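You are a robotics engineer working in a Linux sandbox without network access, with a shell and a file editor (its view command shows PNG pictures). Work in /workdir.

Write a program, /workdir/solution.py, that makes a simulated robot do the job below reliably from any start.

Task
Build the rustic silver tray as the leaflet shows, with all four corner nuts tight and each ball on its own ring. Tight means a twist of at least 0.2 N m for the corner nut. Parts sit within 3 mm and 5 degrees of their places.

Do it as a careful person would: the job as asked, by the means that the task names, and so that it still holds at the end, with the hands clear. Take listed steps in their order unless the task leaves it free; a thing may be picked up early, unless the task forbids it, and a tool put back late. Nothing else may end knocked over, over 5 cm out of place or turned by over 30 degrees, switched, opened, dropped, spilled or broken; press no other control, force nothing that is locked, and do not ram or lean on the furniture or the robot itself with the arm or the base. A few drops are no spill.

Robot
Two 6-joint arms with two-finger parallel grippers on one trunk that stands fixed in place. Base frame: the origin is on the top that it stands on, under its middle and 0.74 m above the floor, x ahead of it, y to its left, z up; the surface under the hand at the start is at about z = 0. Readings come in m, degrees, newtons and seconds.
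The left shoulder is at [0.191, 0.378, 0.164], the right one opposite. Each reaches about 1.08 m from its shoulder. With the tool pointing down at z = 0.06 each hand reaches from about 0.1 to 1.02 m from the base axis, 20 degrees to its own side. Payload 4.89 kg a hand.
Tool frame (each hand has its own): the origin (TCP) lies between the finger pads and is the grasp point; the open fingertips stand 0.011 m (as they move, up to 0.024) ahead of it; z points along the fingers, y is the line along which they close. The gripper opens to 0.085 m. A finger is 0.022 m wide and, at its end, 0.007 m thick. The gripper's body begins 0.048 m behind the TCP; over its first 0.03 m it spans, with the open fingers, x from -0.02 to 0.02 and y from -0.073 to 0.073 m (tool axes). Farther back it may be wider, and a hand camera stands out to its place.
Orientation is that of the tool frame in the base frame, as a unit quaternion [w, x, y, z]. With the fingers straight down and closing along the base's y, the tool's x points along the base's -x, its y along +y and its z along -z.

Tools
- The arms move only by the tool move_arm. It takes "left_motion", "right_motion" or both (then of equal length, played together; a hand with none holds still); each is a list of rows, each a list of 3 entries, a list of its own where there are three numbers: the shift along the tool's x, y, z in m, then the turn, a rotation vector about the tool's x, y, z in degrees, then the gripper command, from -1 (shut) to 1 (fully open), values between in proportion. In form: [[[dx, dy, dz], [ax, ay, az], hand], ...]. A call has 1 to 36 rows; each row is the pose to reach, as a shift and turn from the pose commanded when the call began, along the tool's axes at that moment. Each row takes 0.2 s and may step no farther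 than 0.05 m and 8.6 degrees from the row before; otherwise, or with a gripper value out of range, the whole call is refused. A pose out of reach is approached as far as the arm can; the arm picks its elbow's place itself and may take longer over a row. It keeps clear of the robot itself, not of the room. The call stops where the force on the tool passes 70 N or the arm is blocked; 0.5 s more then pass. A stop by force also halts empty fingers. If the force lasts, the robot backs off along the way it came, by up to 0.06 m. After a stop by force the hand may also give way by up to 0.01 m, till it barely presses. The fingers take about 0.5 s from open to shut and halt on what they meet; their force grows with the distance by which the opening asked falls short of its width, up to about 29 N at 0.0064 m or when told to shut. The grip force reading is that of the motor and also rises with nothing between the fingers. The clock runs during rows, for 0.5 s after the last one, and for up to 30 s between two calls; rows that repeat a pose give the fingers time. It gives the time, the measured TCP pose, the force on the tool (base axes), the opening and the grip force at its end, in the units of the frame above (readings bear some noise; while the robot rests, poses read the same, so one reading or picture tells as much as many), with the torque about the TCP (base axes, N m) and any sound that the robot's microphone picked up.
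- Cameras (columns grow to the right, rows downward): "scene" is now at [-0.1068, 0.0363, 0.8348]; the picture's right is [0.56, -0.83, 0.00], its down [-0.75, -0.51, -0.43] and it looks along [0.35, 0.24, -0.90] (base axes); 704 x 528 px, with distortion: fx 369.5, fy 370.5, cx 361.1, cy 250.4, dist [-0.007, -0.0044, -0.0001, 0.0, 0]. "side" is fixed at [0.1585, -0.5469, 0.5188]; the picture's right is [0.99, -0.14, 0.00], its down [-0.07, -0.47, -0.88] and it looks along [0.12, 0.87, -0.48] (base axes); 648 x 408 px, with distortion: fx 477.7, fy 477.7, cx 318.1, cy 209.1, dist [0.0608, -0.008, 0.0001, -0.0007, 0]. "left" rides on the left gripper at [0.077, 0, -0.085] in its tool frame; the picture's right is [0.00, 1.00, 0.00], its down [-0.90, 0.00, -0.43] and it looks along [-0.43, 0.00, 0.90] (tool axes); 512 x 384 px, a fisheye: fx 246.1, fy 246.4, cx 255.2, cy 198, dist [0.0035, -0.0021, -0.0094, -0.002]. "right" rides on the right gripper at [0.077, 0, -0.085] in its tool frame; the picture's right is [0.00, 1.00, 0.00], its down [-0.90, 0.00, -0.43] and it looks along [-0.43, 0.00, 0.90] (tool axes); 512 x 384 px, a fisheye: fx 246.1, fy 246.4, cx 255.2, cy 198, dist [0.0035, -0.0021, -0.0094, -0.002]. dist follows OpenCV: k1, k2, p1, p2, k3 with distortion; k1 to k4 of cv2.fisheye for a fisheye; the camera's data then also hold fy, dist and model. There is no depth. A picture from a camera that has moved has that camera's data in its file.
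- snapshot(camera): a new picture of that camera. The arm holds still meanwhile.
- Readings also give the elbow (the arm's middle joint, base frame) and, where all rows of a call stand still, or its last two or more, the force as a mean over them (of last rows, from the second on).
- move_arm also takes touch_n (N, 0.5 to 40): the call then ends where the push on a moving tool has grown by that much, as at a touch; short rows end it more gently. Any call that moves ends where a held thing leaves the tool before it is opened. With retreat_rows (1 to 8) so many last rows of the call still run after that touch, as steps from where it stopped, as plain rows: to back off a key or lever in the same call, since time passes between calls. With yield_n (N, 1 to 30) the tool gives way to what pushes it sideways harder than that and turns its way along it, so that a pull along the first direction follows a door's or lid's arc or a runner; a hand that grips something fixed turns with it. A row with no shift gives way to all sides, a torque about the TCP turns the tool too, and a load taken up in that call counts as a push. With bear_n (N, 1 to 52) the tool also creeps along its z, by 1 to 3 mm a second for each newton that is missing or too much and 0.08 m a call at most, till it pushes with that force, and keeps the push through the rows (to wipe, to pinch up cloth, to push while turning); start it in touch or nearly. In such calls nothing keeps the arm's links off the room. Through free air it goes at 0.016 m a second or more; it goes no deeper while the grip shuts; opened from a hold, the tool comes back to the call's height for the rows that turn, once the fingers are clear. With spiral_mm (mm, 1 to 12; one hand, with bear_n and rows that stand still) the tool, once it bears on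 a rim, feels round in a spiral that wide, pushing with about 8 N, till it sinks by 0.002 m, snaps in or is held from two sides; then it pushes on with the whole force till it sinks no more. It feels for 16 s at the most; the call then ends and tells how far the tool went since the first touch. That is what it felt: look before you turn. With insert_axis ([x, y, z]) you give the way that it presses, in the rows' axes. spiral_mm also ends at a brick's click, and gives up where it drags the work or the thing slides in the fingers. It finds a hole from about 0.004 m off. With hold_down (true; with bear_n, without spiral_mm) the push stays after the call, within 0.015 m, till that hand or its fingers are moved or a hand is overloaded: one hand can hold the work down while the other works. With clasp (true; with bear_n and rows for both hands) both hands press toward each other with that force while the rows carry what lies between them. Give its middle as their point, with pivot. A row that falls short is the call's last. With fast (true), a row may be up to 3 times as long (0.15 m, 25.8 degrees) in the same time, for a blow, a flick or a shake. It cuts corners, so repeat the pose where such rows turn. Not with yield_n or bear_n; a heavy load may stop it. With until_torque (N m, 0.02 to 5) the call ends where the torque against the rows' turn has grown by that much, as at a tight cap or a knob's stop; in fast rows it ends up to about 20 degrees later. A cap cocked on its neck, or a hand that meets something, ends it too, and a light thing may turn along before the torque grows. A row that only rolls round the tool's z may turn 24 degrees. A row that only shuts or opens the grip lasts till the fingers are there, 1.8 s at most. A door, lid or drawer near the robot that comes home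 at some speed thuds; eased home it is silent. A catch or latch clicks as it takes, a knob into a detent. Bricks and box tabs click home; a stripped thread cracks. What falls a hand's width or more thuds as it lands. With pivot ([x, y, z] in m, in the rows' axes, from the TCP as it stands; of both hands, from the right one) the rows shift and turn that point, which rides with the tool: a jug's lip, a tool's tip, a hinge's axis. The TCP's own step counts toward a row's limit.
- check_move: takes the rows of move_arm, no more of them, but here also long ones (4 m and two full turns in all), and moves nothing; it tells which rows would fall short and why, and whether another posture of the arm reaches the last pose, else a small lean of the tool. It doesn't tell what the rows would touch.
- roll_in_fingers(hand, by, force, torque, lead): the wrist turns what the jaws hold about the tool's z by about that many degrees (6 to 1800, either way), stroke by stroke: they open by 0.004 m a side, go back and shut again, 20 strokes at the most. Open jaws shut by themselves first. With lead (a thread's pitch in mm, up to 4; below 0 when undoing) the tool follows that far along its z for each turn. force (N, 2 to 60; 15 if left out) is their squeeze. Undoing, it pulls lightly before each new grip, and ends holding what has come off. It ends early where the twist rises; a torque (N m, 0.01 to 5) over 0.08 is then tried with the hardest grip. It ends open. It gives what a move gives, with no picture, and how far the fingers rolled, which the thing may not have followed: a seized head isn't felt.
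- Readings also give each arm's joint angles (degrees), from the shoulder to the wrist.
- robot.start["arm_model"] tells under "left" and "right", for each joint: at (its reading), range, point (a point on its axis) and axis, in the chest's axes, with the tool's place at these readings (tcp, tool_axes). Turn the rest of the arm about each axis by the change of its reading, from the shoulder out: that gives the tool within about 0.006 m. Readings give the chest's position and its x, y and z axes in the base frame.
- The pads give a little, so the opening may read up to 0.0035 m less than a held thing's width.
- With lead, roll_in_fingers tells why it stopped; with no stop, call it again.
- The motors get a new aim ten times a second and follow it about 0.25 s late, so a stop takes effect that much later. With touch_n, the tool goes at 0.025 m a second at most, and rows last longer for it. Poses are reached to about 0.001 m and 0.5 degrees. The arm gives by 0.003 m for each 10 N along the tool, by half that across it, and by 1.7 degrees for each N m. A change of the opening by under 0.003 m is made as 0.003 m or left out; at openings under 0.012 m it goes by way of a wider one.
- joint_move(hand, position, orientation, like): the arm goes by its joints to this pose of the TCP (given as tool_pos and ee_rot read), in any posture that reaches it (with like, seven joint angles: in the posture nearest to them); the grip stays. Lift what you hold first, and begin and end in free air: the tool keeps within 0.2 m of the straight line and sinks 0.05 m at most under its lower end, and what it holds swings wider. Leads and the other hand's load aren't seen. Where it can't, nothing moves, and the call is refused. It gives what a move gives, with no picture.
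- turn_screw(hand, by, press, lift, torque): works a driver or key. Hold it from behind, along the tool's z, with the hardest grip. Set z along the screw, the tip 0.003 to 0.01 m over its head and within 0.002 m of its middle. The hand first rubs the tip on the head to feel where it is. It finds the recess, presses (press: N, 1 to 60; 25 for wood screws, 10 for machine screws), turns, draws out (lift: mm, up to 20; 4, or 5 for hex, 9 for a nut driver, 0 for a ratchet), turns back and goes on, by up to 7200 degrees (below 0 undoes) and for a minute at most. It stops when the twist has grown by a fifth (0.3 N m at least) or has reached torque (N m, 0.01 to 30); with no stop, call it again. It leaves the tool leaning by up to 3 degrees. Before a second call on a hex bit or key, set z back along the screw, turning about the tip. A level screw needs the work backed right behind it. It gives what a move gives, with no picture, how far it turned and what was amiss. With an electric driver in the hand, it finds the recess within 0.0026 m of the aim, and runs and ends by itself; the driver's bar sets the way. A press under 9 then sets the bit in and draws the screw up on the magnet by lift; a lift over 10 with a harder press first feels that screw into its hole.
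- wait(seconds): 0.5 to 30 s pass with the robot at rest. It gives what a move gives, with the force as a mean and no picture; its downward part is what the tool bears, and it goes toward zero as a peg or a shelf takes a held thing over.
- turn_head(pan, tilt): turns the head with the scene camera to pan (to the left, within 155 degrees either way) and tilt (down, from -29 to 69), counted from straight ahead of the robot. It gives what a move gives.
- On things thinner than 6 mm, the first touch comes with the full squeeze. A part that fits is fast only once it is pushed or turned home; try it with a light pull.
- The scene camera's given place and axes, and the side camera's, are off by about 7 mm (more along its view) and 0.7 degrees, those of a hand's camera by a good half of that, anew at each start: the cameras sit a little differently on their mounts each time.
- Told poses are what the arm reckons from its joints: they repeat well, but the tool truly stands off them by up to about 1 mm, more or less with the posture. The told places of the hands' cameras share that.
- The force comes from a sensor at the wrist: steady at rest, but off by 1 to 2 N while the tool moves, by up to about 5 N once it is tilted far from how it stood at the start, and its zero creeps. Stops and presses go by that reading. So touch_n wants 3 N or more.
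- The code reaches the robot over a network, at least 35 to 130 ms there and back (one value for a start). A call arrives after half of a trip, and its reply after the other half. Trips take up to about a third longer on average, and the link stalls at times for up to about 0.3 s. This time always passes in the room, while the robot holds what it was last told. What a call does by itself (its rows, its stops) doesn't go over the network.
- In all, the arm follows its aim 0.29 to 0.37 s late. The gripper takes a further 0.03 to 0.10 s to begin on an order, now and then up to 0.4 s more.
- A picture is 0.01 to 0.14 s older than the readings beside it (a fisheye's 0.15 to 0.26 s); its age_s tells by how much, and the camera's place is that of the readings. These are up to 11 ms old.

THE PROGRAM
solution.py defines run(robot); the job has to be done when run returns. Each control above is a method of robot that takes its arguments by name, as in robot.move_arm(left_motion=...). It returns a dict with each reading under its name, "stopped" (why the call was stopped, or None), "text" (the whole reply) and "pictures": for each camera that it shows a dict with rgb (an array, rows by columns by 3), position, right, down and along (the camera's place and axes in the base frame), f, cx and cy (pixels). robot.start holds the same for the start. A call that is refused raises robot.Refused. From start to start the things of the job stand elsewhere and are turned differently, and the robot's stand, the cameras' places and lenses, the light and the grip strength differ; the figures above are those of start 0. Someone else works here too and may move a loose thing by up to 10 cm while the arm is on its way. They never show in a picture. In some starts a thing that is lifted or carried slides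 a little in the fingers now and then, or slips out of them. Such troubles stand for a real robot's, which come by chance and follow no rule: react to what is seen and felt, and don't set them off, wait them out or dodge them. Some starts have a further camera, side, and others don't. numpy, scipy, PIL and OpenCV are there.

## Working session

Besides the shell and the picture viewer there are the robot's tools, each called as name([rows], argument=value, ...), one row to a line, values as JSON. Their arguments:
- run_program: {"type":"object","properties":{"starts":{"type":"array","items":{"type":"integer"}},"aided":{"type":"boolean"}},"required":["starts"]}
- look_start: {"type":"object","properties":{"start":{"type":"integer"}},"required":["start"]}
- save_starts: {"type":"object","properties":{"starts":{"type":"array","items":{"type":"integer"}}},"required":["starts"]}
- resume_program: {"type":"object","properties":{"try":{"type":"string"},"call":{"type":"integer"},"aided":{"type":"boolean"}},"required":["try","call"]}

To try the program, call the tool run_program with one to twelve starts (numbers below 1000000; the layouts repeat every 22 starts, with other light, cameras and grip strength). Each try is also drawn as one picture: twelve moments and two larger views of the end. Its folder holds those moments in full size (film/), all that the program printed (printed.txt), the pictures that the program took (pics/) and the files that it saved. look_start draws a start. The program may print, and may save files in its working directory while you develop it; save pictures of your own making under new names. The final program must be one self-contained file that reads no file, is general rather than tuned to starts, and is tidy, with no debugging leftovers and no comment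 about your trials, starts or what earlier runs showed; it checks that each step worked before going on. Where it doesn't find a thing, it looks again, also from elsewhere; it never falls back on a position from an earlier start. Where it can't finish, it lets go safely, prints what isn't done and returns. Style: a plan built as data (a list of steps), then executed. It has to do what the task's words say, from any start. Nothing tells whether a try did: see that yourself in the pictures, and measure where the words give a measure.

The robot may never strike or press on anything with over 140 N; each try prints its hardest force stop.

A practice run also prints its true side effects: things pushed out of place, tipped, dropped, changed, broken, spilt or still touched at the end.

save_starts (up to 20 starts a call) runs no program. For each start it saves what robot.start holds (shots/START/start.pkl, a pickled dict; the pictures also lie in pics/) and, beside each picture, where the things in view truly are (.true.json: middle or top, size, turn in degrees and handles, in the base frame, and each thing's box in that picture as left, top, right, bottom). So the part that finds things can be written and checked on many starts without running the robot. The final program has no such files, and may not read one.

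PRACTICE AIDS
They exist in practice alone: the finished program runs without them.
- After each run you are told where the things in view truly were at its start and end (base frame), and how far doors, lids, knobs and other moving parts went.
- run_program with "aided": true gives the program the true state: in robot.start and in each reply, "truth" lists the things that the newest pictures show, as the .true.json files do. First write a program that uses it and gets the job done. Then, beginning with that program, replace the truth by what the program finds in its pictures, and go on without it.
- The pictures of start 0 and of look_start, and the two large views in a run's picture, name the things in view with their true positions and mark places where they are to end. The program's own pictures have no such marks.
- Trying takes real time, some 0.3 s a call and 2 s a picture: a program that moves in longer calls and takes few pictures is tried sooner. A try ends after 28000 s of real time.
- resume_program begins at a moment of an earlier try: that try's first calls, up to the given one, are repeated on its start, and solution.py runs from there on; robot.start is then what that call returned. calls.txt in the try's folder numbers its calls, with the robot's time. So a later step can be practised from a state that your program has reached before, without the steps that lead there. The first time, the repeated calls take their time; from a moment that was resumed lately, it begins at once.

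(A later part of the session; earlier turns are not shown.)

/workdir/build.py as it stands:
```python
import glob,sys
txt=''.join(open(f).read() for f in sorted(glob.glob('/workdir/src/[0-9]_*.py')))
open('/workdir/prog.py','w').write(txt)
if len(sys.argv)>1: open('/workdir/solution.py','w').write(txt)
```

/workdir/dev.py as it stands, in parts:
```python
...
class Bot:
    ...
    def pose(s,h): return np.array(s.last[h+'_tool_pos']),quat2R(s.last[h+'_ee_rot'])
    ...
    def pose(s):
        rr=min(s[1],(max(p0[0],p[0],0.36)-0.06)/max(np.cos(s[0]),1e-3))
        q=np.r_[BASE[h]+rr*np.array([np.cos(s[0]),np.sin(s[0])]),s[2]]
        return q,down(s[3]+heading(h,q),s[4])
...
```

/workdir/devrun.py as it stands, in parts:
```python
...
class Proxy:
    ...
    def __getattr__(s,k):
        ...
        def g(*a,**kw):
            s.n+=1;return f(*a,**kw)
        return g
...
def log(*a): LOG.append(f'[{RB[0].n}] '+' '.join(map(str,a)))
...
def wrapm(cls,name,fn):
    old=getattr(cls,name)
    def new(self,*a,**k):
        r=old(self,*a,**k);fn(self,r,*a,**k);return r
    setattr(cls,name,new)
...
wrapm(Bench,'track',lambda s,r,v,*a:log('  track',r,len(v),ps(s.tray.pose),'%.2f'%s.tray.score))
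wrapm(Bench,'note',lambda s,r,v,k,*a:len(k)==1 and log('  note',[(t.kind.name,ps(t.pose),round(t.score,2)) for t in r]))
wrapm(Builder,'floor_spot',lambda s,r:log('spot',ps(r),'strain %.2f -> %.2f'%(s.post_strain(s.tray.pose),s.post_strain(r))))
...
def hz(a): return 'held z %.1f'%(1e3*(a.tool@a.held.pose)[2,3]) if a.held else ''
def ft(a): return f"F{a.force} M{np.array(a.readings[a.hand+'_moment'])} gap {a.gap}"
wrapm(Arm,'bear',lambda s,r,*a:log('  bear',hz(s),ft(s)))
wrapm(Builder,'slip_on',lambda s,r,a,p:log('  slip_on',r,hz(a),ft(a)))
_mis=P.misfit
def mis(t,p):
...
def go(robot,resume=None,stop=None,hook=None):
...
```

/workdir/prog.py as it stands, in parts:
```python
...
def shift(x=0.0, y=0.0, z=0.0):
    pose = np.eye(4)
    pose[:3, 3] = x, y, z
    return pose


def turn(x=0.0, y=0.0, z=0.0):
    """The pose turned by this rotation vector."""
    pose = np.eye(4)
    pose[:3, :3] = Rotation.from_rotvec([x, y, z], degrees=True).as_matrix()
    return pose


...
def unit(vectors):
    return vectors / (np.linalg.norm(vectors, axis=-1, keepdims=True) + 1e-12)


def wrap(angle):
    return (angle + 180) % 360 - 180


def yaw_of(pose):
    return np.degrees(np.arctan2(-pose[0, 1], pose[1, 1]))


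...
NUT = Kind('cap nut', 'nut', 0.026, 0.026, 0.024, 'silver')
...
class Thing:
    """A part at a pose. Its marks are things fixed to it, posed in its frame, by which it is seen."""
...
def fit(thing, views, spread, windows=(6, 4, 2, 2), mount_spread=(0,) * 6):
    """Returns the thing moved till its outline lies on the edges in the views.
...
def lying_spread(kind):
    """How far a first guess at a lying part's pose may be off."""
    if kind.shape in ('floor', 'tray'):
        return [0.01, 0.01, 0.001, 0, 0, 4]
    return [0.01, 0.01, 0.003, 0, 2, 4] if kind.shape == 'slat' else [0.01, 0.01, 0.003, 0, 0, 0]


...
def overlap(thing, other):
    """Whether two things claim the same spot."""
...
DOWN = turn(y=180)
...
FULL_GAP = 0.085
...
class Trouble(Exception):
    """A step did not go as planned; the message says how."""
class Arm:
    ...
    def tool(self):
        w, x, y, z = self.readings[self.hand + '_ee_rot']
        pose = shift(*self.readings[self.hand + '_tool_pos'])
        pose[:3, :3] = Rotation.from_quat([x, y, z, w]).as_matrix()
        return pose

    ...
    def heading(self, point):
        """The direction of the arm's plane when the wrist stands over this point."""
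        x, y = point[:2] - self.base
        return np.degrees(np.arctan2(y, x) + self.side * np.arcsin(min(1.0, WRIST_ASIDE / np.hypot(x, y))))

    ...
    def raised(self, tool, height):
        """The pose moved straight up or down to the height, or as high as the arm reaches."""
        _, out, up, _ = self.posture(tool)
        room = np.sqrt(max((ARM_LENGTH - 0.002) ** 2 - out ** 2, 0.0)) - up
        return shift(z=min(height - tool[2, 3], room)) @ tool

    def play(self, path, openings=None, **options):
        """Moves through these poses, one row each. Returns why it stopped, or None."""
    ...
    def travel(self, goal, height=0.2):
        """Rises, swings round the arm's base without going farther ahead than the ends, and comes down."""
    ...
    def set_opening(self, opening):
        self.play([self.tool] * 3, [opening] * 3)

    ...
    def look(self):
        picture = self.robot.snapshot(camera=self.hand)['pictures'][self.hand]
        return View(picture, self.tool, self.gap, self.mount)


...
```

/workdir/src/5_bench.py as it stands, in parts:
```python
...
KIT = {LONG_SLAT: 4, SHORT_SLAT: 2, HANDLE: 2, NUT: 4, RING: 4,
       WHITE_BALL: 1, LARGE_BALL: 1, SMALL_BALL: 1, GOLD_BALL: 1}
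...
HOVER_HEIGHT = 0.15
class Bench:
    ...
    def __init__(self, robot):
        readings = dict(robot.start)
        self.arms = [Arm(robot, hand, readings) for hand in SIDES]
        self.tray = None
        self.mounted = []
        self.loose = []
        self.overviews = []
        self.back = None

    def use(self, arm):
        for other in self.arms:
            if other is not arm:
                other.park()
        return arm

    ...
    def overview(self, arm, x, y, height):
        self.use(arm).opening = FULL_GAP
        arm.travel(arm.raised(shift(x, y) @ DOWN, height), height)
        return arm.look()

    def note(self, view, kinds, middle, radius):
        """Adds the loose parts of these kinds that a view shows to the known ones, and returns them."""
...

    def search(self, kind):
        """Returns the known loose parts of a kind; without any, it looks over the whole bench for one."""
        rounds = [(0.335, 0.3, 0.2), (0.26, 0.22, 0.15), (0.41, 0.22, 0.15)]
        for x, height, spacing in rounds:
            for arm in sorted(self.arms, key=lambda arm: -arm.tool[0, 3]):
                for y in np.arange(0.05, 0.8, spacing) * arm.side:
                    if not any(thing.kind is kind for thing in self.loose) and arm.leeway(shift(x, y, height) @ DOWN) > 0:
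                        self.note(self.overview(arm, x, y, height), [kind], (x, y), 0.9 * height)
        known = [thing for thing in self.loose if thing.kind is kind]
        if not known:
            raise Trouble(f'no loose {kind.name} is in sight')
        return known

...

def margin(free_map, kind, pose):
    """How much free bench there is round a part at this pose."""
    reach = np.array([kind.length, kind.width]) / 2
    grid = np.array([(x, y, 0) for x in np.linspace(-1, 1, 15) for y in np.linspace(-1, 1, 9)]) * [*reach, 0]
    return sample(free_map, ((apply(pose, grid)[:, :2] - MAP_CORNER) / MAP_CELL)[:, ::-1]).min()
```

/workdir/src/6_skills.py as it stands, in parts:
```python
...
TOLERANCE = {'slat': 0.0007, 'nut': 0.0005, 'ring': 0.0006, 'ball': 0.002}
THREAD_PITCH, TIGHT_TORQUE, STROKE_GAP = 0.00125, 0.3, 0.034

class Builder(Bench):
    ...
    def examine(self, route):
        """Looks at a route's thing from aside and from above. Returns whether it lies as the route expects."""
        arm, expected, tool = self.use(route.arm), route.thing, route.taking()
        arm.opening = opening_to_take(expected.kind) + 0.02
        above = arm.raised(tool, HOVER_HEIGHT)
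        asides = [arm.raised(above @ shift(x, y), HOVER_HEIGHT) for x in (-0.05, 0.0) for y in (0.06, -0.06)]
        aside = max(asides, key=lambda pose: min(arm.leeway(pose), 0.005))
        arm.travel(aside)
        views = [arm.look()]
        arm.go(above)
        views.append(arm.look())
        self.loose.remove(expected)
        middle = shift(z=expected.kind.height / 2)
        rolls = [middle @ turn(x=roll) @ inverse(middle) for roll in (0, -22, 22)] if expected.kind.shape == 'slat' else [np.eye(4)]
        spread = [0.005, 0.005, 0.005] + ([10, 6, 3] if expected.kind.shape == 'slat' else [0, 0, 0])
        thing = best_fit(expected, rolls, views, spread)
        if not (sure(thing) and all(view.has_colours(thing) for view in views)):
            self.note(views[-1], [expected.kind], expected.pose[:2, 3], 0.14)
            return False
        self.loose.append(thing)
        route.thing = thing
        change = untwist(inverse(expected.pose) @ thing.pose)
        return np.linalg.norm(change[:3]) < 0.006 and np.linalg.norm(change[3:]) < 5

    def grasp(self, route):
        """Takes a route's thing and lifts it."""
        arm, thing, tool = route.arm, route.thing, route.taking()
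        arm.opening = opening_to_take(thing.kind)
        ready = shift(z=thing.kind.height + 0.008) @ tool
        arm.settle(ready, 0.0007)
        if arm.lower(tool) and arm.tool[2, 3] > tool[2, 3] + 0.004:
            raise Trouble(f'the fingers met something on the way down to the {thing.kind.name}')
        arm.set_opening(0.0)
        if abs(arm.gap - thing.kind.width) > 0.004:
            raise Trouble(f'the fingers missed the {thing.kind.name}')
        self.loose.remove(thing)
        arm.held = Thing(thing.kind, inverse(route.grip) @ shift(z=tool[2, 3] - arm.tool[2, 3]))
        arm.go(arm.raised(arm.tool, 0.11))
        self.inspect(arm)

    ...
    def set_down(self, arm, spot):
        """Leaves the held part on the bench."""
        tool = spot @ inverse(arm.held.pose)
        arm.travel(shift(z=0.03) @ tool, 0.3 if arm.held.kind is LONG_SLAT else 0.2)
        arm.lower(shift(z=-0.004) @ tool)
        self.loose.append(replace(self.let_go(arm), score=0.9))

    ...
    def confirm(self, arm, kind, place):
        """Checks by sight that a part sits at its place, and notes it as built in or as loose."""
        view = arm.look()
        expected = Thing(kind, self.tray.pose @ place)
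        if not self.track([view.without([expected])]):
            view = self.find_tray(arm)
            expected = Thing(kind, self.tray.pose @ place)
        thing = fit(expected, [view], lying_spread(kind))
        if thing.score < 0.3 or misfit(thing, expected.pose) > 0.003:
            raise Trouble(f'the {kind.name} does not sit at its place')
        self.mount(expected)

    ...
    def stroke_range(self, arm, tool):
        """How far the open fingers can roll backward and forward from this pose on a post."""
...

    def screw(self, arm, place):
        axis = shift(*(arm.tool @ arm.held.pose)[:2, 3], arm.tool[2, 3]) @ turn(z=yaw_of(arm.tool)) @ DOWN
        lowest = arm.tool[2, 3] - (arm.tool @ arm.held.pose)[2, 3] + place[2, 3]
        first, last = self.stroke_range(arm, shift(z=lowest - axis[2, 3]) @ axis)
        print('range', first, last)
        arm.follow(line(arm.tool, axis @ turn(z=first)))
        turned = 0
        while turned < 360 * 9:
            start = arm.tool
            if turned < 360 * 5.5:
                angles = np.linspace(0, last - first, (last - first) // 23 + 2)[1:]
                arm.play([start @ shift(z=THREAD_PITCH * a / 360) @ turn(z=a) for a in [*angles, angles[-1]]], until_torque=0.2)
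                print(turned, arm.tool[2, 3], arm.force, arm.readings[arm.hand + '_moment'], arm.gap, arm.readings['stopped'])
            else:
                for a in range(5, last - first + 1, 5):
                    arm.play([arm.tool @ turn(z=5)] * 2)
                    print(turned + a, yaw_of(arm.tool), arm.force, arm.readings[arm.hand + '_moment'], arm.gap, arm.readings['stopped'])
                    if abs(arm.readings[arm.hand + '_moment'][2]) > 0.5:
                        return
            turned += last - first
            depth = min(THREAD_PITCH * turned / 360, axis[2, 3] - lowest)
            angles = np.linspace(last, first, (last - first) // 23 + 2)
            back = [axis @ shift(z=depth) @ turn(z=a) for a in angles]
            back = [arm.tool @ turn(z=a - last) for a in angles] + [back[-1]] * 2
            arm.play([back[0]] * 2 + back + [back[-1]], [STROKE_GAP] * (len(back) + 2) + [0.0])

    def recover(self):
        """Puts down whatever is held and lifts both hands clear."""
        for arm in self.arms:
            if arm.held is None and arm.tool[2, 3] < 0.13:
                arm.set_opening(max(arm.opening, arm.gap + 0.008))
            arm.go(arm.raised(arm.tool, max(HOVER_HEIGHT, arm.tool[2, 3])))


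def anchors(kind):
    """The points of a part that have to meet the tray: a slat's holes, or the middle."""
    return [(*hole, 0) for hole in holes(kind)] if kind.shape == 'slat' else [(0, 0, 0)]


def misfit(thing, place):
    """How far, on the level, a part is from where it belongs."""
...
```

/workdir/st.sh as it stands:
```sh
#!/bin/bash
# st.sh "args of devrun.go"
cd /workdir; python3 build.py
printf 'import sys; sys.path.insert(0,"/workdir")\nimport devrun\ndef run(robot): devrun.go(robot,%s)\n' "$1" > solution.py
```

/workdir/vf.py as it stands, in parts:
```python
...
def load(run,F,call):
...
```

```bash
cd /workdir && grep -v "track True" runs/018_start16/log.txt | cut -c1-150 | awk 'NR<36 || NR%12==0' | head -70; grep -n "does not sit" -B32 runs/018_start16/log.txt | cut -c1-150
```

```text
[252] == step 10 cap nut 1 clock 548.6 real 0
[252] choose cap nut left cost 4.86 (401.8,31.3,7.4 y-0.00 t0.0) tool (401.8,31.3,34.9 y15.00 t0.0) -> (464.5,353.3,87.1 y88.85 t0.0)
[259]   examine True (401.7,32.0,8.4 y-0.00 t0.0) 0.60
[264]   held [ 0.33  1.16 27.76  0.    0.    0.  ] 0.64 gap 0.0268
[266]   held [-0.24  1.16 27.76  0.    0.    0.  ] 0.59 gap 0.0268
[268]   held [-0.06  1.16 27.76  0.    0.    0.  ] 0.46 gap 0.0268
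[268]   misfit 0.46 line_up 0.46 [ 0.38 -0.26 16.21 -0.08  0.24 -0.03]
[269]   touch (465.4,352.5,95.3 y88.54 t0.2) dz 10.1
[269]   pressed 7.1 [ 0.2 -0.2  1.8] stopped in row 4 (left hand): the force on the tool changed by as much as was asked; the commanded pose now lies 
[269] ## range -55 55
[271] ## 0 0.0946 [0.8 0.1 0.6] [-0.02, 0.07, 0.01] 0.0268 None
[273] ## 110 0.0952 [-0.6 -0.4  1. ] [0.06, 0.07, 0.02] 0.0268 None
[275] ## 220 0.0938 [-0.8  0.1  0.9] [0.04, 0.06, 0.0] 0.0268 None
[277] ## 330 0.0942 [-2.6 -0.4  4.6] [0.01, 0.12, 0.02] 0.0268 None
[279] ## 440 0.0934 [-4.4  0.4  4.3] [-0.01, 0.22, 0.01] 0.0268 None
[281] ## 550 0.093 [ 4.4 -0.9  3.1] [-0.15, -0.09, 0.03] 0.0268 None
[283] ## 660 0.092 [ 1.5 -0.1  1. ] [0.05, -0.09, 0.02] 0.0268 None
[285] ## 770 0.0923 [-1.  -0.1  0.5] [0.01, 0.03, 0.0] 0.0265 None
[287] ## 880 0.0924 [0.1 0.4 3.7] [0.01, 0.01, 0.04] 0.0265 None
[289] ## 990 0.0915 [3.  0.8 3. ] [0.06, -0.07, 0.02] 0.0268 None
[291] ## 1100 0.0907 [ 0.4 -0.5  0.7] [0.01, -0.01, 0.02] 0.0268 None
[293] ## 1210 0.0902 [-3.3 -2.1  1.6] [0.11, -0.01, 0.03] 0.0268 None
[295] ## 1320 0.0909 [-2.5 -1.3  4.6] [0.22, 0.16, 0.0] 0.0268 None
[297] ## 1430 0.0896 [-2.9  0.6  1.3] [0.04, 0.01, 0.01] 0.0268 None
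[299] ## 1540 0.0895 [-0.2  0.3  1.1] [-0.16, -0.09, 0.0] 0.0268 None
[301] ## 1650 0.0893 [3.4 1.  0.8] [0.02, 0.02, 0.01] 0.0268 None
[303] ## 1760 0.0887 [0.1 0.1 1.2] [0.0, 0.08, 0.0] 0.0265 None
[305] ## 1870 0.0883 [ 0.4 -0.7  1. ] [0.04, 0.07, 0.0] 0.0265 None
[307] ## 1985 138.88806036214078 [0.4 0.1 0.8] [0.06, 0.04, 0.02] 0.0268 None
[308] ## 1990 133.8437224715027 [ 0.2 -0.2  1. ] [0.02, 0.04, 0.0] 0.0268 None
[309] ## 1995 128.56115326982572 [ 0.1 -0.2  0.6] [0.02, 0.05, 0.02] 0.0268 None
[310] ## 2000 123.69349754377305 [ 0.6 -0.5  0.8] [0.07, 0.07, 0.02] 0.0268 None
[311] ## 2005 118.81932990585177 [ 0.3 -0.2  1.2] [0.05, 0.03, 0.02] 0.0268 None
[312] ## 2010 113.66885386553227 [ 0.2 -0.4  1. ] [0.05, 0.03, 0.04] 0.0268 None
[313] ## 2015 108.80479125768036 [ 0.3 -0.2  0.7] [0.01, 0.03, 0.01] 0.0268 None
[314] ## 2020 103.89811892544817 [0.2 0.  0.6] [-0.01, 0.06, 0.02] 0.0268 None
[326] ## 2080 43.79438385148225 [ 0.  -0.6  0.6] [0.08, 0.01, 0.01] 0.0268 None
[339] ## 2140 93.81019642236146 [ 0.7 -0.2  0.8] [0.04, 0.01, 0.02] 0.0268 None
[351] ## 2200 33.96949710370967 [ 0.3 -0.5  0.8] [0.1, 0.01, 0.2] 0.0268 None
[364] ## 2260 83.51448110233024 [ 1.1 -0.2  1.1] [0.07, -0.1, 0.19] 0.0268 None
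[377] ## 2320 133.84352240804597 [ 0.7 -0.6  0.7] [-0.02, 0.13, 0.33] 0.0268 None
[389] ## 2380 73.41928753118722 [ 0.9 -0.5  0.8] [0.04, 0.12, 0.21] 0.0268 None
[402] ## 2440 123.94932037790008 [ 0.3 -0.7  3.1] [0.03, 0.11, 0.26] 0.0268 None
[414] ## 2500 64.16867147955352 [ 2.  -0.9  0.3] [0.17, 0.05, 0.26] 0.0268 None
[427] ## 2560 113.25559523037249 [ 0.7 -0.5  0.8] [0.09, 0.04, 0.23] 0.0265 None
[439] ## 2620 53.23266784386394 [ 1.4 -0.7  0.8] [0.16, 0.14, 0.23] 0.0268 None
[452] ## 2680 103.486421319634 [-0.8 -0.8  2.4] [0.0, 0.17, 0.36] 0.0268 None
[464] ## 2740 43.07039476665099 [ 0.4 -0.8  0.4] [0.03, -0.01, 0.11] 0.0268 None
[477] ## 2800 93.24082115627098 [ 1.2 -0.4  0.8] [0.1, 0.01, 0.24] 0.0268 None
[489] ## 2860 33.60712777170813 [ 0.7 -0.8  1. ] [0.2, 0.11, 0.28] 0.0268 None
[502] ## 2920 83.10542463629628 [ 0.5 -0.3  0.7] [0.05, -0.03, 0.21] 0.0265 None
[515] ## 2980 133.33208422848801 [ 0.  -0.2  1. ] [-0.09, 0.09, 0.16] 0.0268 None
[527] ## 3040 73.90031053209853 [ 0.  -0.1  0.9] [0.1, 0.08, 0.33] 0.0268 None
[540] ## 3100 123.69324347014195 [0.3 0.  1.1] [0.01, 0.05, 0.28] 0.0265 None
[552] ## 3160 63.59762041780497 [-0.8 -1.3  0.3] [0.02, 0.15, 0.2] 0.0268 None
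[565] ## 3220 113.92324476977 [1.9 2.4 2.8] [0.14, -0.15, 0.26] 0.0268 None
[577] ## 3280 53.33527884332403 [ 0.  -0.5  0.6] [0.08, 0.02, -0.01] 0.0 None
[604]   held [ 4.63  0.95 27.24  0.   -0.   -0.  ] 0.42 gap 0.0268
[622]   held [-0.46  1.11 27.45 -0.    0.   -0.  ] 0.48 gap 0.0268
[646]   held [-0.14  1.12 26.86  0.    0.    0.  ] 0.57 gap 0.0265
[665] ## cap nut 1: the cap nut does not go onto the post
264-[550] ## 3150 73.90003517943015 [ 2.  -0.7  0.4] [0.06, 0.01, 0.33] 0.0268 None
265-[551] ## 3155 68.5562319627445 [ 2.5 -0.4  0.6] [0.08, 0.18, 0.24] 0.0268 None
266-[552] ## 3160 63.59762041780497 [-0.8 -1.3  0.3] [0.02, 0.15, 0.2] 0.0268 None
267-[553] ## 3165 58.82119795339458 [ 1.6 -0.4  0.3] [0.03, 0.09, 0.21] 0.0268 None
268-[554] ## 3170 53.89874465079929 [ 0.5 -0.9  0.5] [0.02, -0.05, 0.39] 0.0265 None
269-[555] ## 3175 49.03002080891859 [ 1.8 -0.3  0.6] [-0.07, -0.14, 0.26] 0.0268 None
270-[556] ## 3180 43.58136916072182 [1.2 0.  0.6] [0.05, -0.16, 0.2] 0.0268 None
271-[557] ## 3185 38.428337172197786 [ 1.4 -0.8  0.5] [0.1, 0.07, 0.16] 0.0268 None
272-[558] ## 3190 33.46378130098638 [ 1.5 -1.6  1. ] [-0.04, -0.07, 0.23] 0.0265 None
273-[560] ## 3195 138.6739546446905 [2.3 0.5 3.7] [0.13, 0.08, 0.25] 0.0268 None
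274-[561] ## 3200 133.94893639723193 [2.2 1.9 2.7] [0.13, -0.08, 0.26] 0.0268 None
275-[562] ## 3205 128.6639720705062 [3.7 1.5 2.7] [0.03, 0.03, 0.17] 0.0268 None
276-[563] ## 3210 123.6933228579191 [2.6 2.2 3.1] [0.1, -0.02, 0.19] 0.0265 None
277-[564] ## 3215 118.81890832572788 [3.1 1.2 2.8] [0.07, -0.14, 0.32] 0.0268 None
278-[565] ## 3220 113.92324476977 [1.9 2.4 2.8] [0.14, -0.15, 0.26] 0.0268 None
279-[566] ## 3225 108.96405915470582 [4.2 1.3 2.4] [0.09, -0.03, 0.27] 0.0268 None
280-[567] ## 3230 103.4859395056298 [4.2 1.3 2.4] [0.12, -0.01, 0.18] 0.0268 None
281-[568] ## 3235 98.76010345604028 [1.6 0.2 0.8] [0.06, 0.0, 0.26] 0.0265 None
282-[569] ## 3240 93.9722131799707 [2.9 0.1 0.8] [0.06, -0.07, 0.42] 0.0268 None
283-[570] ## 3245 88.86593235559313 [ 2.9 -0.3  1.1] [-0.06, 0.0, 0.29] 0.0268 None
284-[571] ## 3250 83.51428707665991 [3.4 0.9 0.8] [0.04, -0.1, 0.15] 0.0265 None
285-[572] ## 3255 78.71613871158212 [2.6 0.4 0.5] [0.11, 0.01, 0.22] 0.0265 None
286-[573] ## 3260 73.32723984820805 [ 0.2 -0.2  0.6] [0.02, 0.03, 0.0] 0.0 stopped in row 2 (left hand): the held thing left the tool; the commanded p
287-[574] ## 3265 68.23833848520603 [ 0.  -0.5  0.5] [0.08, 0.0, -0.01] 0.0 None
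288-[575] ## 3270 63.08760399750726 [ 0.3 -0.4  0.5] [0.05, 0.07, -0.01] 0.0 None
289-[576] ## 3275 58.309887589796496 [ 0.2 -0.3  0.5] [0.03, 0.03, 0.0] 0.0 None
290-[577] ## 3280 53.33527884332403 [ 0.  -0.5  0.6] [0.08, 0.02, -0.01] 0.0 None
291-[578] ## 3285 48.30940237583058 [-0.1  0.1  0.6] [-0.03, -0.01, 0.0] 0.0 None
292-[579] ## 3290 43.177589208693604 [ 0.4 -0.2  0.6] [0.02, 0.05, 0.01] 0.0 None
293-[580] ## 3295 38.283033798261926 [ 0.1 -0.2  0.8] [0.03, 0.03, 0.0] 0.0 None
294-[581] ## 3300 33.354873765222514 [ 0.4 -0.4  1. ] [0.05, 0.08, -0.01] 0.0 None
295-[585]   track True 1 (325.9,269.1,0.2 y-12.17 t0.0) 0.91
296:[585] ## cap nut 1: the cap nut does not sit at its place
```

```bash
cd /workdir && sed -n '60,125p' runs/018_start16/log.txt | awk '{printf "%s:%s ", $3, $(NF-2)}'; echo; python3 vf.py 018 "[268,585]" 2 640
```

```text
2130:0.01] 2135:0.02] 2140:0.02] 2145:0.03] 2150:0.06] 2155:0.06] 2160:0.07] 2165:0.12] 2170:0.15] 2175:0.16] 2180:0.27] 2185:0.32] 2190:0.18] 2195:0.14] 2200:0.2] 2205:0.37] 2210:0.27] 2215:0.2] 2220:0.16] 2225:0.32] 2230:0.31] 2235:0.24] 2240:0.15] 2245:0.17] 2250:0.3] 2255:0.34] 2260:0.19] 2265:0.15] 2270:0.3] 2275:0.35] 2280:0.27] 2285:0.22] 2290:0.13] 2295:0.22] 2300:0.33] 2305:0.29] 2310:0.12] 2315:0.24] 2320:0.33] 2325:0.26] 2330:0.16] 2335:0.23] 2340:0.37] 2345:0.3] 2350:0.24] 2355:0.16] 2360:0.15] 2365:0.35] 2370:0.3] 2375:0.2] 2380:0.21] 2385:0.33] 2390:0.34] 2395:0.3] 2400:0.16] 2405:0.13] 2410:0.32] 2415:0.26] 2420:0.14] 2425:0.12] 2430:0.24] 2435:0.36] 2440:0.26] 2445:0.14] 2450:0.28] 2455:0.38] 
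```

View /workdir/v/m1.png

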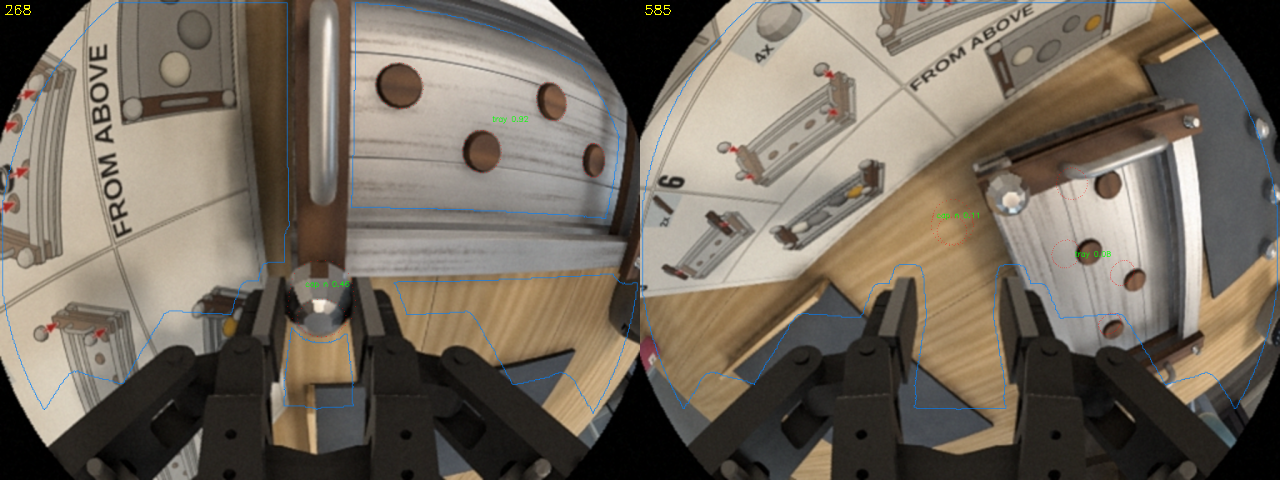

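```bash
cd /workdir && python3 - <<'EOF'
import pickle
d=pickle.load(open('shots/16/start.pkl','rb'))
print(d.keys());print(d['text'][-400:])
EOF
grep -ho "gap 0\.0[0-9]* [0-9.]*" runs/00[3-9]*/printed.txt runs/01[0-2]*/printed.txt | sort | uniq -c | sort -rn | head; ls runs; grep -i "sound\|heard" -r runs/*/printed.txt | head -5 | cut -c1-200
```

```text
dict_keys(['stopped', 'text', 'clock', 'left_tool_pos', 'left_ee_rot', 'left_wrist_force', 'left_moment', 'left_finger_gap', 'left_gripper_force', 'left_joint angles', 'left_elbow', 'right_tool_pos', 'right_ee_rot', 'right_wrist_force', 'right_moment', 'right_finger_gap', 'right_gripper_force', 'right_joint angles', 'right_elbow', 'chest position', 'chest axes', 'head pan, tilt', 'pictures', 'arm_model'])
2818, 0.2716]
right_ee_rot: [-0.001, 0.0, 1.0, 0.002]
right_wrist_force: [0.0, 0.0, 0.0]
right_moment: [0.0, 0.0, 0.0]
right_finger_gap: 0.0853
right_gripper_force: 0.1
right_joint angles: [0.4, -4.0, 0.0, 104.9, 100.8, 89.8, 0.5]
right_elbow: [0.0301, -0.4128, 0.5881]
chest position: [-0.0001, 0.0, 0.164]
chest axes: [[1.0, 0.0, 0.0], [0.0, 1.0, 0.0], [0.0, 0.0, 1.0]]
head pan, tilt: [27.4, 62.4]
      8 gap 0.0853 0.0
      6 gap 0.022 28.9
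      5 gap 0.0853 0.1
      4 gap 0.022 28.6
      3 gap 0.022 28.8
      2 gap 0.0408 0.0
      2 gap 0.022 29.1
      2 gap 0.022 29.0
      2 gap 0.022 28.7
      1 gap 0.0408 0.1
002_start0
003_start0
004_start0
005_start0
006_start0
008_start10
008_start14
008_start15
008_start16
008_start17
008_start18
008_start28
008_start3
008_start7
008_start8
009_start16
010_start16
011_start16
012_start5
013_start16
014_start16
015_start16
016_start16
017_start16
018_start16
```

```bash
cd /workdir && grep "^\[34[0-9]\]" runs/018_start16/log.txt | cut -c1-90; cat > solution.py <<'EOF'
import sys;sys.path.insert(0,"/workdir")
from prog import *
np.set_printoptions(precision=2,suppress=True,linewidth=200)
def run(robot):
    rd=dict(robot.start)
    def mv(rows,g=-1,**k):
        rd.update(robot.move_arm(left_motion=[[[0,0,0],[0,0,a],g] for a in rows],**k))
    def yaw():
        w,x,y,z=rd['left_ee_rot'];T=np.eye(4);T[:3,:3]=Rotation.from_quat([x,y,z,w]).as_matrix();return yaw_of(T)
    def regrip():
        d=yaw()-143.8
        mv([0],g=-0.2);mv(list(np.linspace(0,d,7)[1:]),g=-.2);mv([0])
    for step,tq in ((3,.15),(3,.25),(3,.3),(3,.35),(3,.4),(3,.45),(22,.15),(22,.3),(22,.4),(22,.5)):
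        regrip();y0=yaw();m0=rd['left_moment'][2]
        mv(list(np.arange(step,46 if step<10 else 100,step,dtype=float)),until_torque=tq)
        print(step,tq,'turned %.0f'%(y0-yaw()),m0,rd['left_moment'][2],rd['left_gripper_force'],(rd['stopped'] or '')[:70],[k for k in rd if 'sound' in k or 'heard' in k])
EOF
```

```text
[340] ## 2145 88.54134898765032 [ 0.4 -0.2  0.7] [0.03, 0.01, 0.03] 0.0268 None
[341] ## 2150 83.67631113580423 [ 0.3 -0.2  0.6] [0.04, 0.01, 0.06] 0.0268 None
[342] ## 2155 78.55467914999365 [ 0.3 -0.4  1. ] [0.04, -0.04, 0.06] 0.0268 None
[343] ## 2160 73.57945422977512 [ 0.5 -0.4  1. ] [0.1, 0.02, 0.07] 0.0268 None
[344] ## 2165 68.65125727435662 [-0.1 -0.5  1. ] [0.07, 0.0, 0.12] 0.0268 None
[345] ## 2170 63.75568437037702 [ 1.1 -0.3  0.7] [-0.06, 0.06, 0.15] 0.0268 None
[346] ## 2175 58.92147625858873 [ 0.6 -0.8  0.8] [0.16, 0.12, 0.16] 0.0268 None
[347] ## 2180 54.25757862126459 [ 1.1 -0.9  0.4] [-0.07, 0.0, 0.27] 0.0268 None
[348] ## 2185 49.28623385783109 [ 2.7 -1.3  1.4] [0.07, 0.13, 0.32] 0.0268 None
[349] ## 2190 44.155923160663086 [ 1.6 -1.   0.8] [0.07, 0.06, 0.18] 0.0268 None
```

resume_program(try="018_start16", call=342)

```text
start 16: the program ran to its end; ended at 804 s after 40 calls; force stops 0; side effects: tray nut3 is still touched; picture: runs/019_start16/film.png
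truly, at the start (base frame, m): plank floor middle [0.299, 0.356, 0.035], turned 10.0 degrees; long slat middle [0.318, 0.53, 0.014], turned 0.0 degrees; long slat middle [0.318, 0.576, 0.014], turned 0.0 degrees; long slat middle [0.318, 0.622, 0.014], turned 0.0 degrees; long slat middle [0.318, 0.668, 0.014], turned 0.0 degrees; short slat middle [0.303, 0.714, 0.014], turned 0.0 degrees; short slat middle [0.298, 0.787, 0.014], turned -166.0 degrees; tray handle middle [0.303, 0.132, 0.03], turned 0.0 degrees; tray handle middle [0.303, 0.082, 0.03], turned 0.0 degrees; ball ring middle [0.226, -0.029, 0.016], turned -90.0 degrees; white plastered ball middle [0.208, -0.093, 0.033], turned -90.0 degrees; ball ring middle [0.299, -0.029, 0.016], turned -90.0 degrees; large silver ball middle [0.281, -0.093, 0.039], turned -90.0 degrees; ball ring middle [0.372, -0.029, 0.016], turned -90.0 degrees; small silver ball middle [0.365, -0.125, 0.028], turned -115.0 degrees; ball ring middle [0.445, -0.029, 0.016], turned -90.0 degrees
truly, at the end (base frame, m): plank floor middle [0.319, 0.271, 0.035], turned -7.0 degrees; long slat middle [0.31, 0.197, 0.042], turned 173.0 degrees; long slat middle [0.328, 0.346, 0.042], turned -7.0 degrees; long slat middle [0.309, 0.197, 0.018], turned -7.0 degrees; long slat middle [0.328, 0.345, 0.018], turned -7.0 degrees; short slat middle [0.443, 0.256, 0.03], turned -97.0 degrees; short slat middle [0.195, 0.287, 0.03], turned 83.0 degrees; tray handle middle [0.443, 0.256, 0.07], turned -97.0 degrees; tray handle middle [0.195, 0.286, 0.07], turned -97.0 degrees; ball ring middle [0.226, -0.029, 0.016], turned -90.0 degrees; white plastered ball middle [0.208, -0.093, 0.033], turned -90.0 degrees; ball ring middle [0.299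, -0.029, 0.016], turned -90.0 degrees; large silver ball middle [0.281, -0.093, 0.039], turned -90.0 degrees; ball ring middle [0.372, -0.029, 0.016], turned -90.0 degrees; small silver ball middle [0.365, -0.125, 0.028], turned -115.0 degrees; ball ring middle [0.445, -0.029, 0.016], turned -90.0 degrees
3 0.15 turned 7 -0.01 -0.12 39.0 stopped in row 3 (left hand): the torque grew by the amount asked; the []
3 0.25 turned 10 0.01 -0.23 38.8 stopped in row 5 (left hand): the torque grew by the amount asked; the []
3 0.3 turned 15 -0.01 -0.29 38.7 stopped in row 6 (left hand): the torque grew by the amount asked; the []
3 0.35 turned 3 -0.02 -0.23 38.4 stopped in row 3 (left hand): the torque grew by the amount asked; the []
3 0.4 turned 5 -0.03 -0.19 38.5 stopped in row 3 (left hand): the torque grew by the amount asked; the []
3 0.45 turned 45 -0.01 0.17 38.5  []
22 0.15 turned 3 0.03 -0.39 38.6 stopped in row 2 (left hand): the torque grew by the amount asked; the []
22 0.3 turned 8 -0.08 -0.23 38.7 stopped in row 2 (left hand): the torque grew by the amount asked; the []
22 0.4 turned 34 0.0 -0.27 38.4 stopped in row 3 (left hand): the torque grew by the amount asked; the []
22 0.5 turned 88 -0.04 0.02 30.7 stopped in row 4 (left hand): the held thing left the tool; the comman []
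```

```bash
cd /workdir && python3 - <<'EOF'
p='src/6_skills.py';s=open(p).read()
a=s.index('    def screw(');b=s.index('def anchors(')
s=s[:a]+'''    def screw(self, arm, place):
        """Turns the held nut down its post, stroke by stroke, till it is tight."""
        nut = arm.tool @ arm.held.pose
        rise = nut[2, 3] - place[2, 3]
        seated = shift(*nut[:2, 3], arm.tool[2, 3] - rise) @ turn(z=yaw_of(arm.tool)) @ DOWN
        first, last = self.stroke_range(arm, seated)
        arm.go(shift(z=rise) @ seated @ turn(z=first))
        turned = 0

        def stroke(pace, torque):
            nonlocal turned
            span = last - first - (FINAL_TWIST if torque == TIGHT_TORQUE else 0)
            stopped = arm.play(helix(arm.tool, span, pace), until_torque=torque)
            if arm.gap < NUT.width - 0.004:
                arm.held = None
                raise Trouble('the cap nut slipped out of the fingers')
            turned += span * (not stopped)
            return stopped

        def regrip():
            start = shift(z=max(0.0, rise - THREAD_PITCH * turned / 360)) @ seated @ turn(z=first)
            back = helix(arm.tool, wrap(yaw_of(arm.tool) - yaw_of(start) + 90) - 90, 23)
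            arm.play([arm.tool, *back, start, start, start], [STROKE_GAP] * (len(back) + 3) + [0.0])

        while not stroke(23, SNUG_TORQUE):
            if turned > 9 * 360:
                raise Trouble('the cap nut does not take the thread')
            regrip()
        print('snug after', turned)
        for _ in range(3):
            regrip()
            if stroke(3, TIGHT_TORQUE):
                arm.play(helix(arm.tool, FINAL_TWIST, 5))
                return
        raise Trouble('the cap nut does not get tight')

    def recover(self):
        """Puts back whatever is held and lifts both hands clear."""
        for arm in self.arms:
            if arm.held is None and arm.tool[2, 3] < 0.13:
                arm.set_opening(max(arm.opening, arm.gap + 0.008))
            arm.go(arm.raised(arm.tool, max(HOVER_HEIGHT, arm.tool[2, 3])))
            if arm.held:
                self.set_down(arm, self.origin)


def helix(tool, angle, pace):
    """The poses by which a hand rolls so far, following a nut along its thread."""
    angles = np.linspace(0, angle, int(abs(angle) / pace) + 2)[1:]
    return [tool @ shift(z=THREAD_PITCH * angle / 360) @ turn(z=angle) for angle in angles]


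'''+s[b:]
s=s.replace("THREAD_PITCH, TIGHT_TORQUE, STROKE_GAP = 0.00125, 0.3, 0.034","THREAD_PITCH, STROKE_GAP, FINAL_TWIST = 0.00125, 0.034, 25\nSNUG_TORQUE, TIGHT_TORQUE = 0.14, 0.22")
s=s.replace("""        self.loose.remove(thing)
        arm.held = Thing(""","""        self.loose.remove(thing)
        self.origin = thing.pose @ route.take_spin
        arm.held = Thing(""")
s=s.replace("""        thing = fit(expected, [view], lying_spread(kind))
""","""        thing = fit(expected, [view], [0.005, 0.005, 0, 0, 0, 2 * (kind.shape == 'slat')])
""")
s=s.replace("""            self.note(views[-1], [expected.kind], expected.pose[:2, 3], 0.14)
            return False""","""            self.look_round(arm, expected)
            return False""")
open(p,'w').write(s)

p='src/5_bench.py';s=open(p).read()
s=s.replace('''    def search(self, kind):''','''    def look_round(self, arm, lost):
        """Looks for a part round where it was last known to be, from one side and then from another."""
        out = lost.pose[:2, 3] - arm.base
        point = arm.base + unit(out) * np.clip(np.linalg.norm(out), 0.3, 0.74)
        for yaw in (0, 90):
            self.use(arm).opening = FULL_GAP
            arm.travel(arm.raised(shift(*point) @ turn(z=arm.heading(point) + yaw) @ DOWN, 0.24))
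            known = list(self.loose)
            seen = self.note(arm.look(), look_alikes(lost.kind), lost.pose[:2, 3], 0.16)
            if any(thing.kind is lost.kind and not any(overlap(thing, other) for other in known) for thing in seen):
                return

    def search(self, kind):''')
s=s.replace("self.note(self.overview(arm, x, y, height), [kind], (x, y), 0.9 * height)","self.note(self.overview(arm, x, y, height), look_alikes(kind), (x, y), 0.9 * height)")
s=s.replace('''def margin(''','''def look_alikes(kind):
    """The kind, with those that might be taken for it."""
    return [other for other in KIT if other.colour == kind.colour or other.shape == kind.shape == 'ball']


def margin(''')
s=s.replace("        self.back = None\n","        self.back = None\n        self.origin = None\n")
open(p,'w').write(s)
p='devrun.py';s=open(p).read()
s=s.replace("len(k)==1 and log('  note'","len(k)<9 and log('  note'")
s=s.replace("""            s.n+=1;return f(*a,**kw)""","""            s.n+=1;r=f(*a,**kw)
            if 'sound' in r['text'] or 'hear' in r['text']: log('  SOUND',[l for l in r['text'].split('\\n') if 'sound' in l or 'hear' in l])
            if 'until_torque' in kw and r['stopped']: log('  torque stop',kw['until_torque'],r['stopped'][:60],r['left_moment'],r['right_moment'])
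            elif r['stopped'] and 'as was asked' not in r['stopped']: log('  STOP',r['stopped'][:150])
            return r""")
s=s.replace("""f"F{a.force} M""","""f"grip {a.readings[a.hand+'_gripper_force']} F{a.force} M""")
s=s.replace("_mis=P.misfit","wrapm(Builder,'screw',lambda s,r,a,p:log('  screwed',hz(a),ft(a)))\n_mis=P.misfit")
open(p,'w').write(s)
EOF
./st.sh "resume=('017',10)"
```

```text
(no output)
```

resume_program(try="017_start16", call=252)

```text
start 16: the program ran to its end; ended at 1793 s after 632 calls; force stops 0; side effects: none; picture: runs/020_start16/film.png
truly, at the start (base frame, m): plank floor middle [0.299, 0.356, 0.035], turned 10.0 degrees; long slat middle [0.318, 0.53, 0.014], turned 0.0 degrees; long slat middle [0.318, 0.576, 0.014], turned 0.0 degrees; long slat middle [0.318, 0.622, 0.014], turned 0.0 degrees; long slat middle [0.318, 0.668, 0.014], turned 0.0 degrees; short slat middle [0.303, 0.714, 0.014], turned 0.0 degrees; short slat middle [0.298, 0.787, 0.014], turned -166.0 degrees; tray handle middle [0.303, 0.132, 0.03], turned 0.0 degrees; tray handle middle [0.303, 0.082, 0.03], turned 0.0 degrees; ball ring middle [0.226, -0.029, 0.016], turned -90.0 degrees; white plastered ball middle [0.208, -0.093, 0.033], turned -90.0 degrees; ball ring middle [0.299, -0.029, 0.016], turned -90.0 degrees; large silver ball middle [0.281, -0.093, 0.039], turned -90.0 degrees; ball ring middle [0.372, -0.029, 0.016], turned -90.0 degrees; small silver ball middle [0.365, -0.125, 0.028], turned -115.0 degrees; ball ring middle [0.445, -0.029, 0.016], turned -90.0 degrees
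truly, at the end (base frame, m): plank floor middle [0.329, 0.257, 0.035], turned 6.0 degrees; long slat middle [0.336, 0.183, 0.042], turned -174.0 degrees; long slat middle [0.322, 0.331, 0.042], turned 6.0 degrees; long slat middle [0.336, 0.182, 0.018], turned 6.0 degrees; long slat middle [0.322, 0.331, 0.018], turned 5.0 degrees; short slat middle [0.454, 0.269, 0.03], turned -85.0 degrees; short slat middle [0.205, 0.245, 0.03], turned 96.0 degrees; tray handle middle [0.454, 0.269, 0.07], turned -84.0 degrees; tray handle middle [0.205, 0.244, 0.07], turned -84.0 degrees; ball ring middle [0.354, 0.28, 0.02], turned -100.0 degrees; white plastered ball middle [0.247, 0.262, 0.044], turned 96.0 degrees; ball ring middle [0.305, 0.233, 0.02], turned -25.0 degrees; large silver ball middle [0.282, -0.094, 0.039], turned -90.0 degrees; ball ring middle [0.247, 0.262, 0.02], turned 96.0 degrees; small silver ball middle [0.366, -0.126, 0.028], turned -115.0 degrees; ball ring middle [0.411, 0.253, 0.02], turned -99.0 degrees
~^^^^^^
  File "/workdir/prog.py", line 1366, in carry_out
    getattr(builder, step.skill)(*step.arguments)
    ~~~~~~~~~~~~~~~~~~~~~~~~~~~~^^^^^^^^^^^^^^^^^
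  File "/workdir/prog.py", line 1239, in seat
    arm, place = self.bring(kind, place)
                 ~~~~~~~~~~^^^^^^^^^^^^^
  File "/workdir/prog.py", line 1182, in bring
    if self.examine(route):
       ~~~~~~~~~~~~^^^^^^^
  File "/workdir/devrun.py", line 26, in new
    r=old(self,*a,**k);fn(self,r,*a,**k);return r
  File "/workdir/prog.py", line 1095, in examine
    arm.travel(aside)
    ~~~~~~~~~~^^^^^^^
  File "/workdir/prog.py", line 634, in travel
    self.follow(thin(line(self.tool, swing[0], 0.01) + swing + line(swing[-1], goal, 0.01), self.tool))
    ~~~~~~~~~~~^^^^^^^^^^^^^^^^^^^^^^^^^^^^^^^^^^^^^^^^^^^^^^^^^^^^^^^^^^^^^^^^^^^^^^^^^^^^^^^^^^^^^^^^
  File "/workdir/prog.py", line 603, in follow
    stopped = self.play(path + [path[-1]] * STILL_ROWS)
  File "/workdir/prog.py", line 595, in play
    self.readings.update(self.robot.move_arm(**{self.hand + '_motion': rows}, **options))
                         ~~~~~~~~~~~~~~~~~~~^^^^^^^^^^^^^^^^^^^^^^^^^^^^^^^^^^^^^^^^^^^^
  File "/workdir/devrun.py", line 12, in g
    s.n+=1;r=f(*a,**kw)
             ~^^^^^^^^^
           ~~~~~~~~~~~~^^
Refused: 1.1176470588235294 is not a number from -1 to 1

real 977
```

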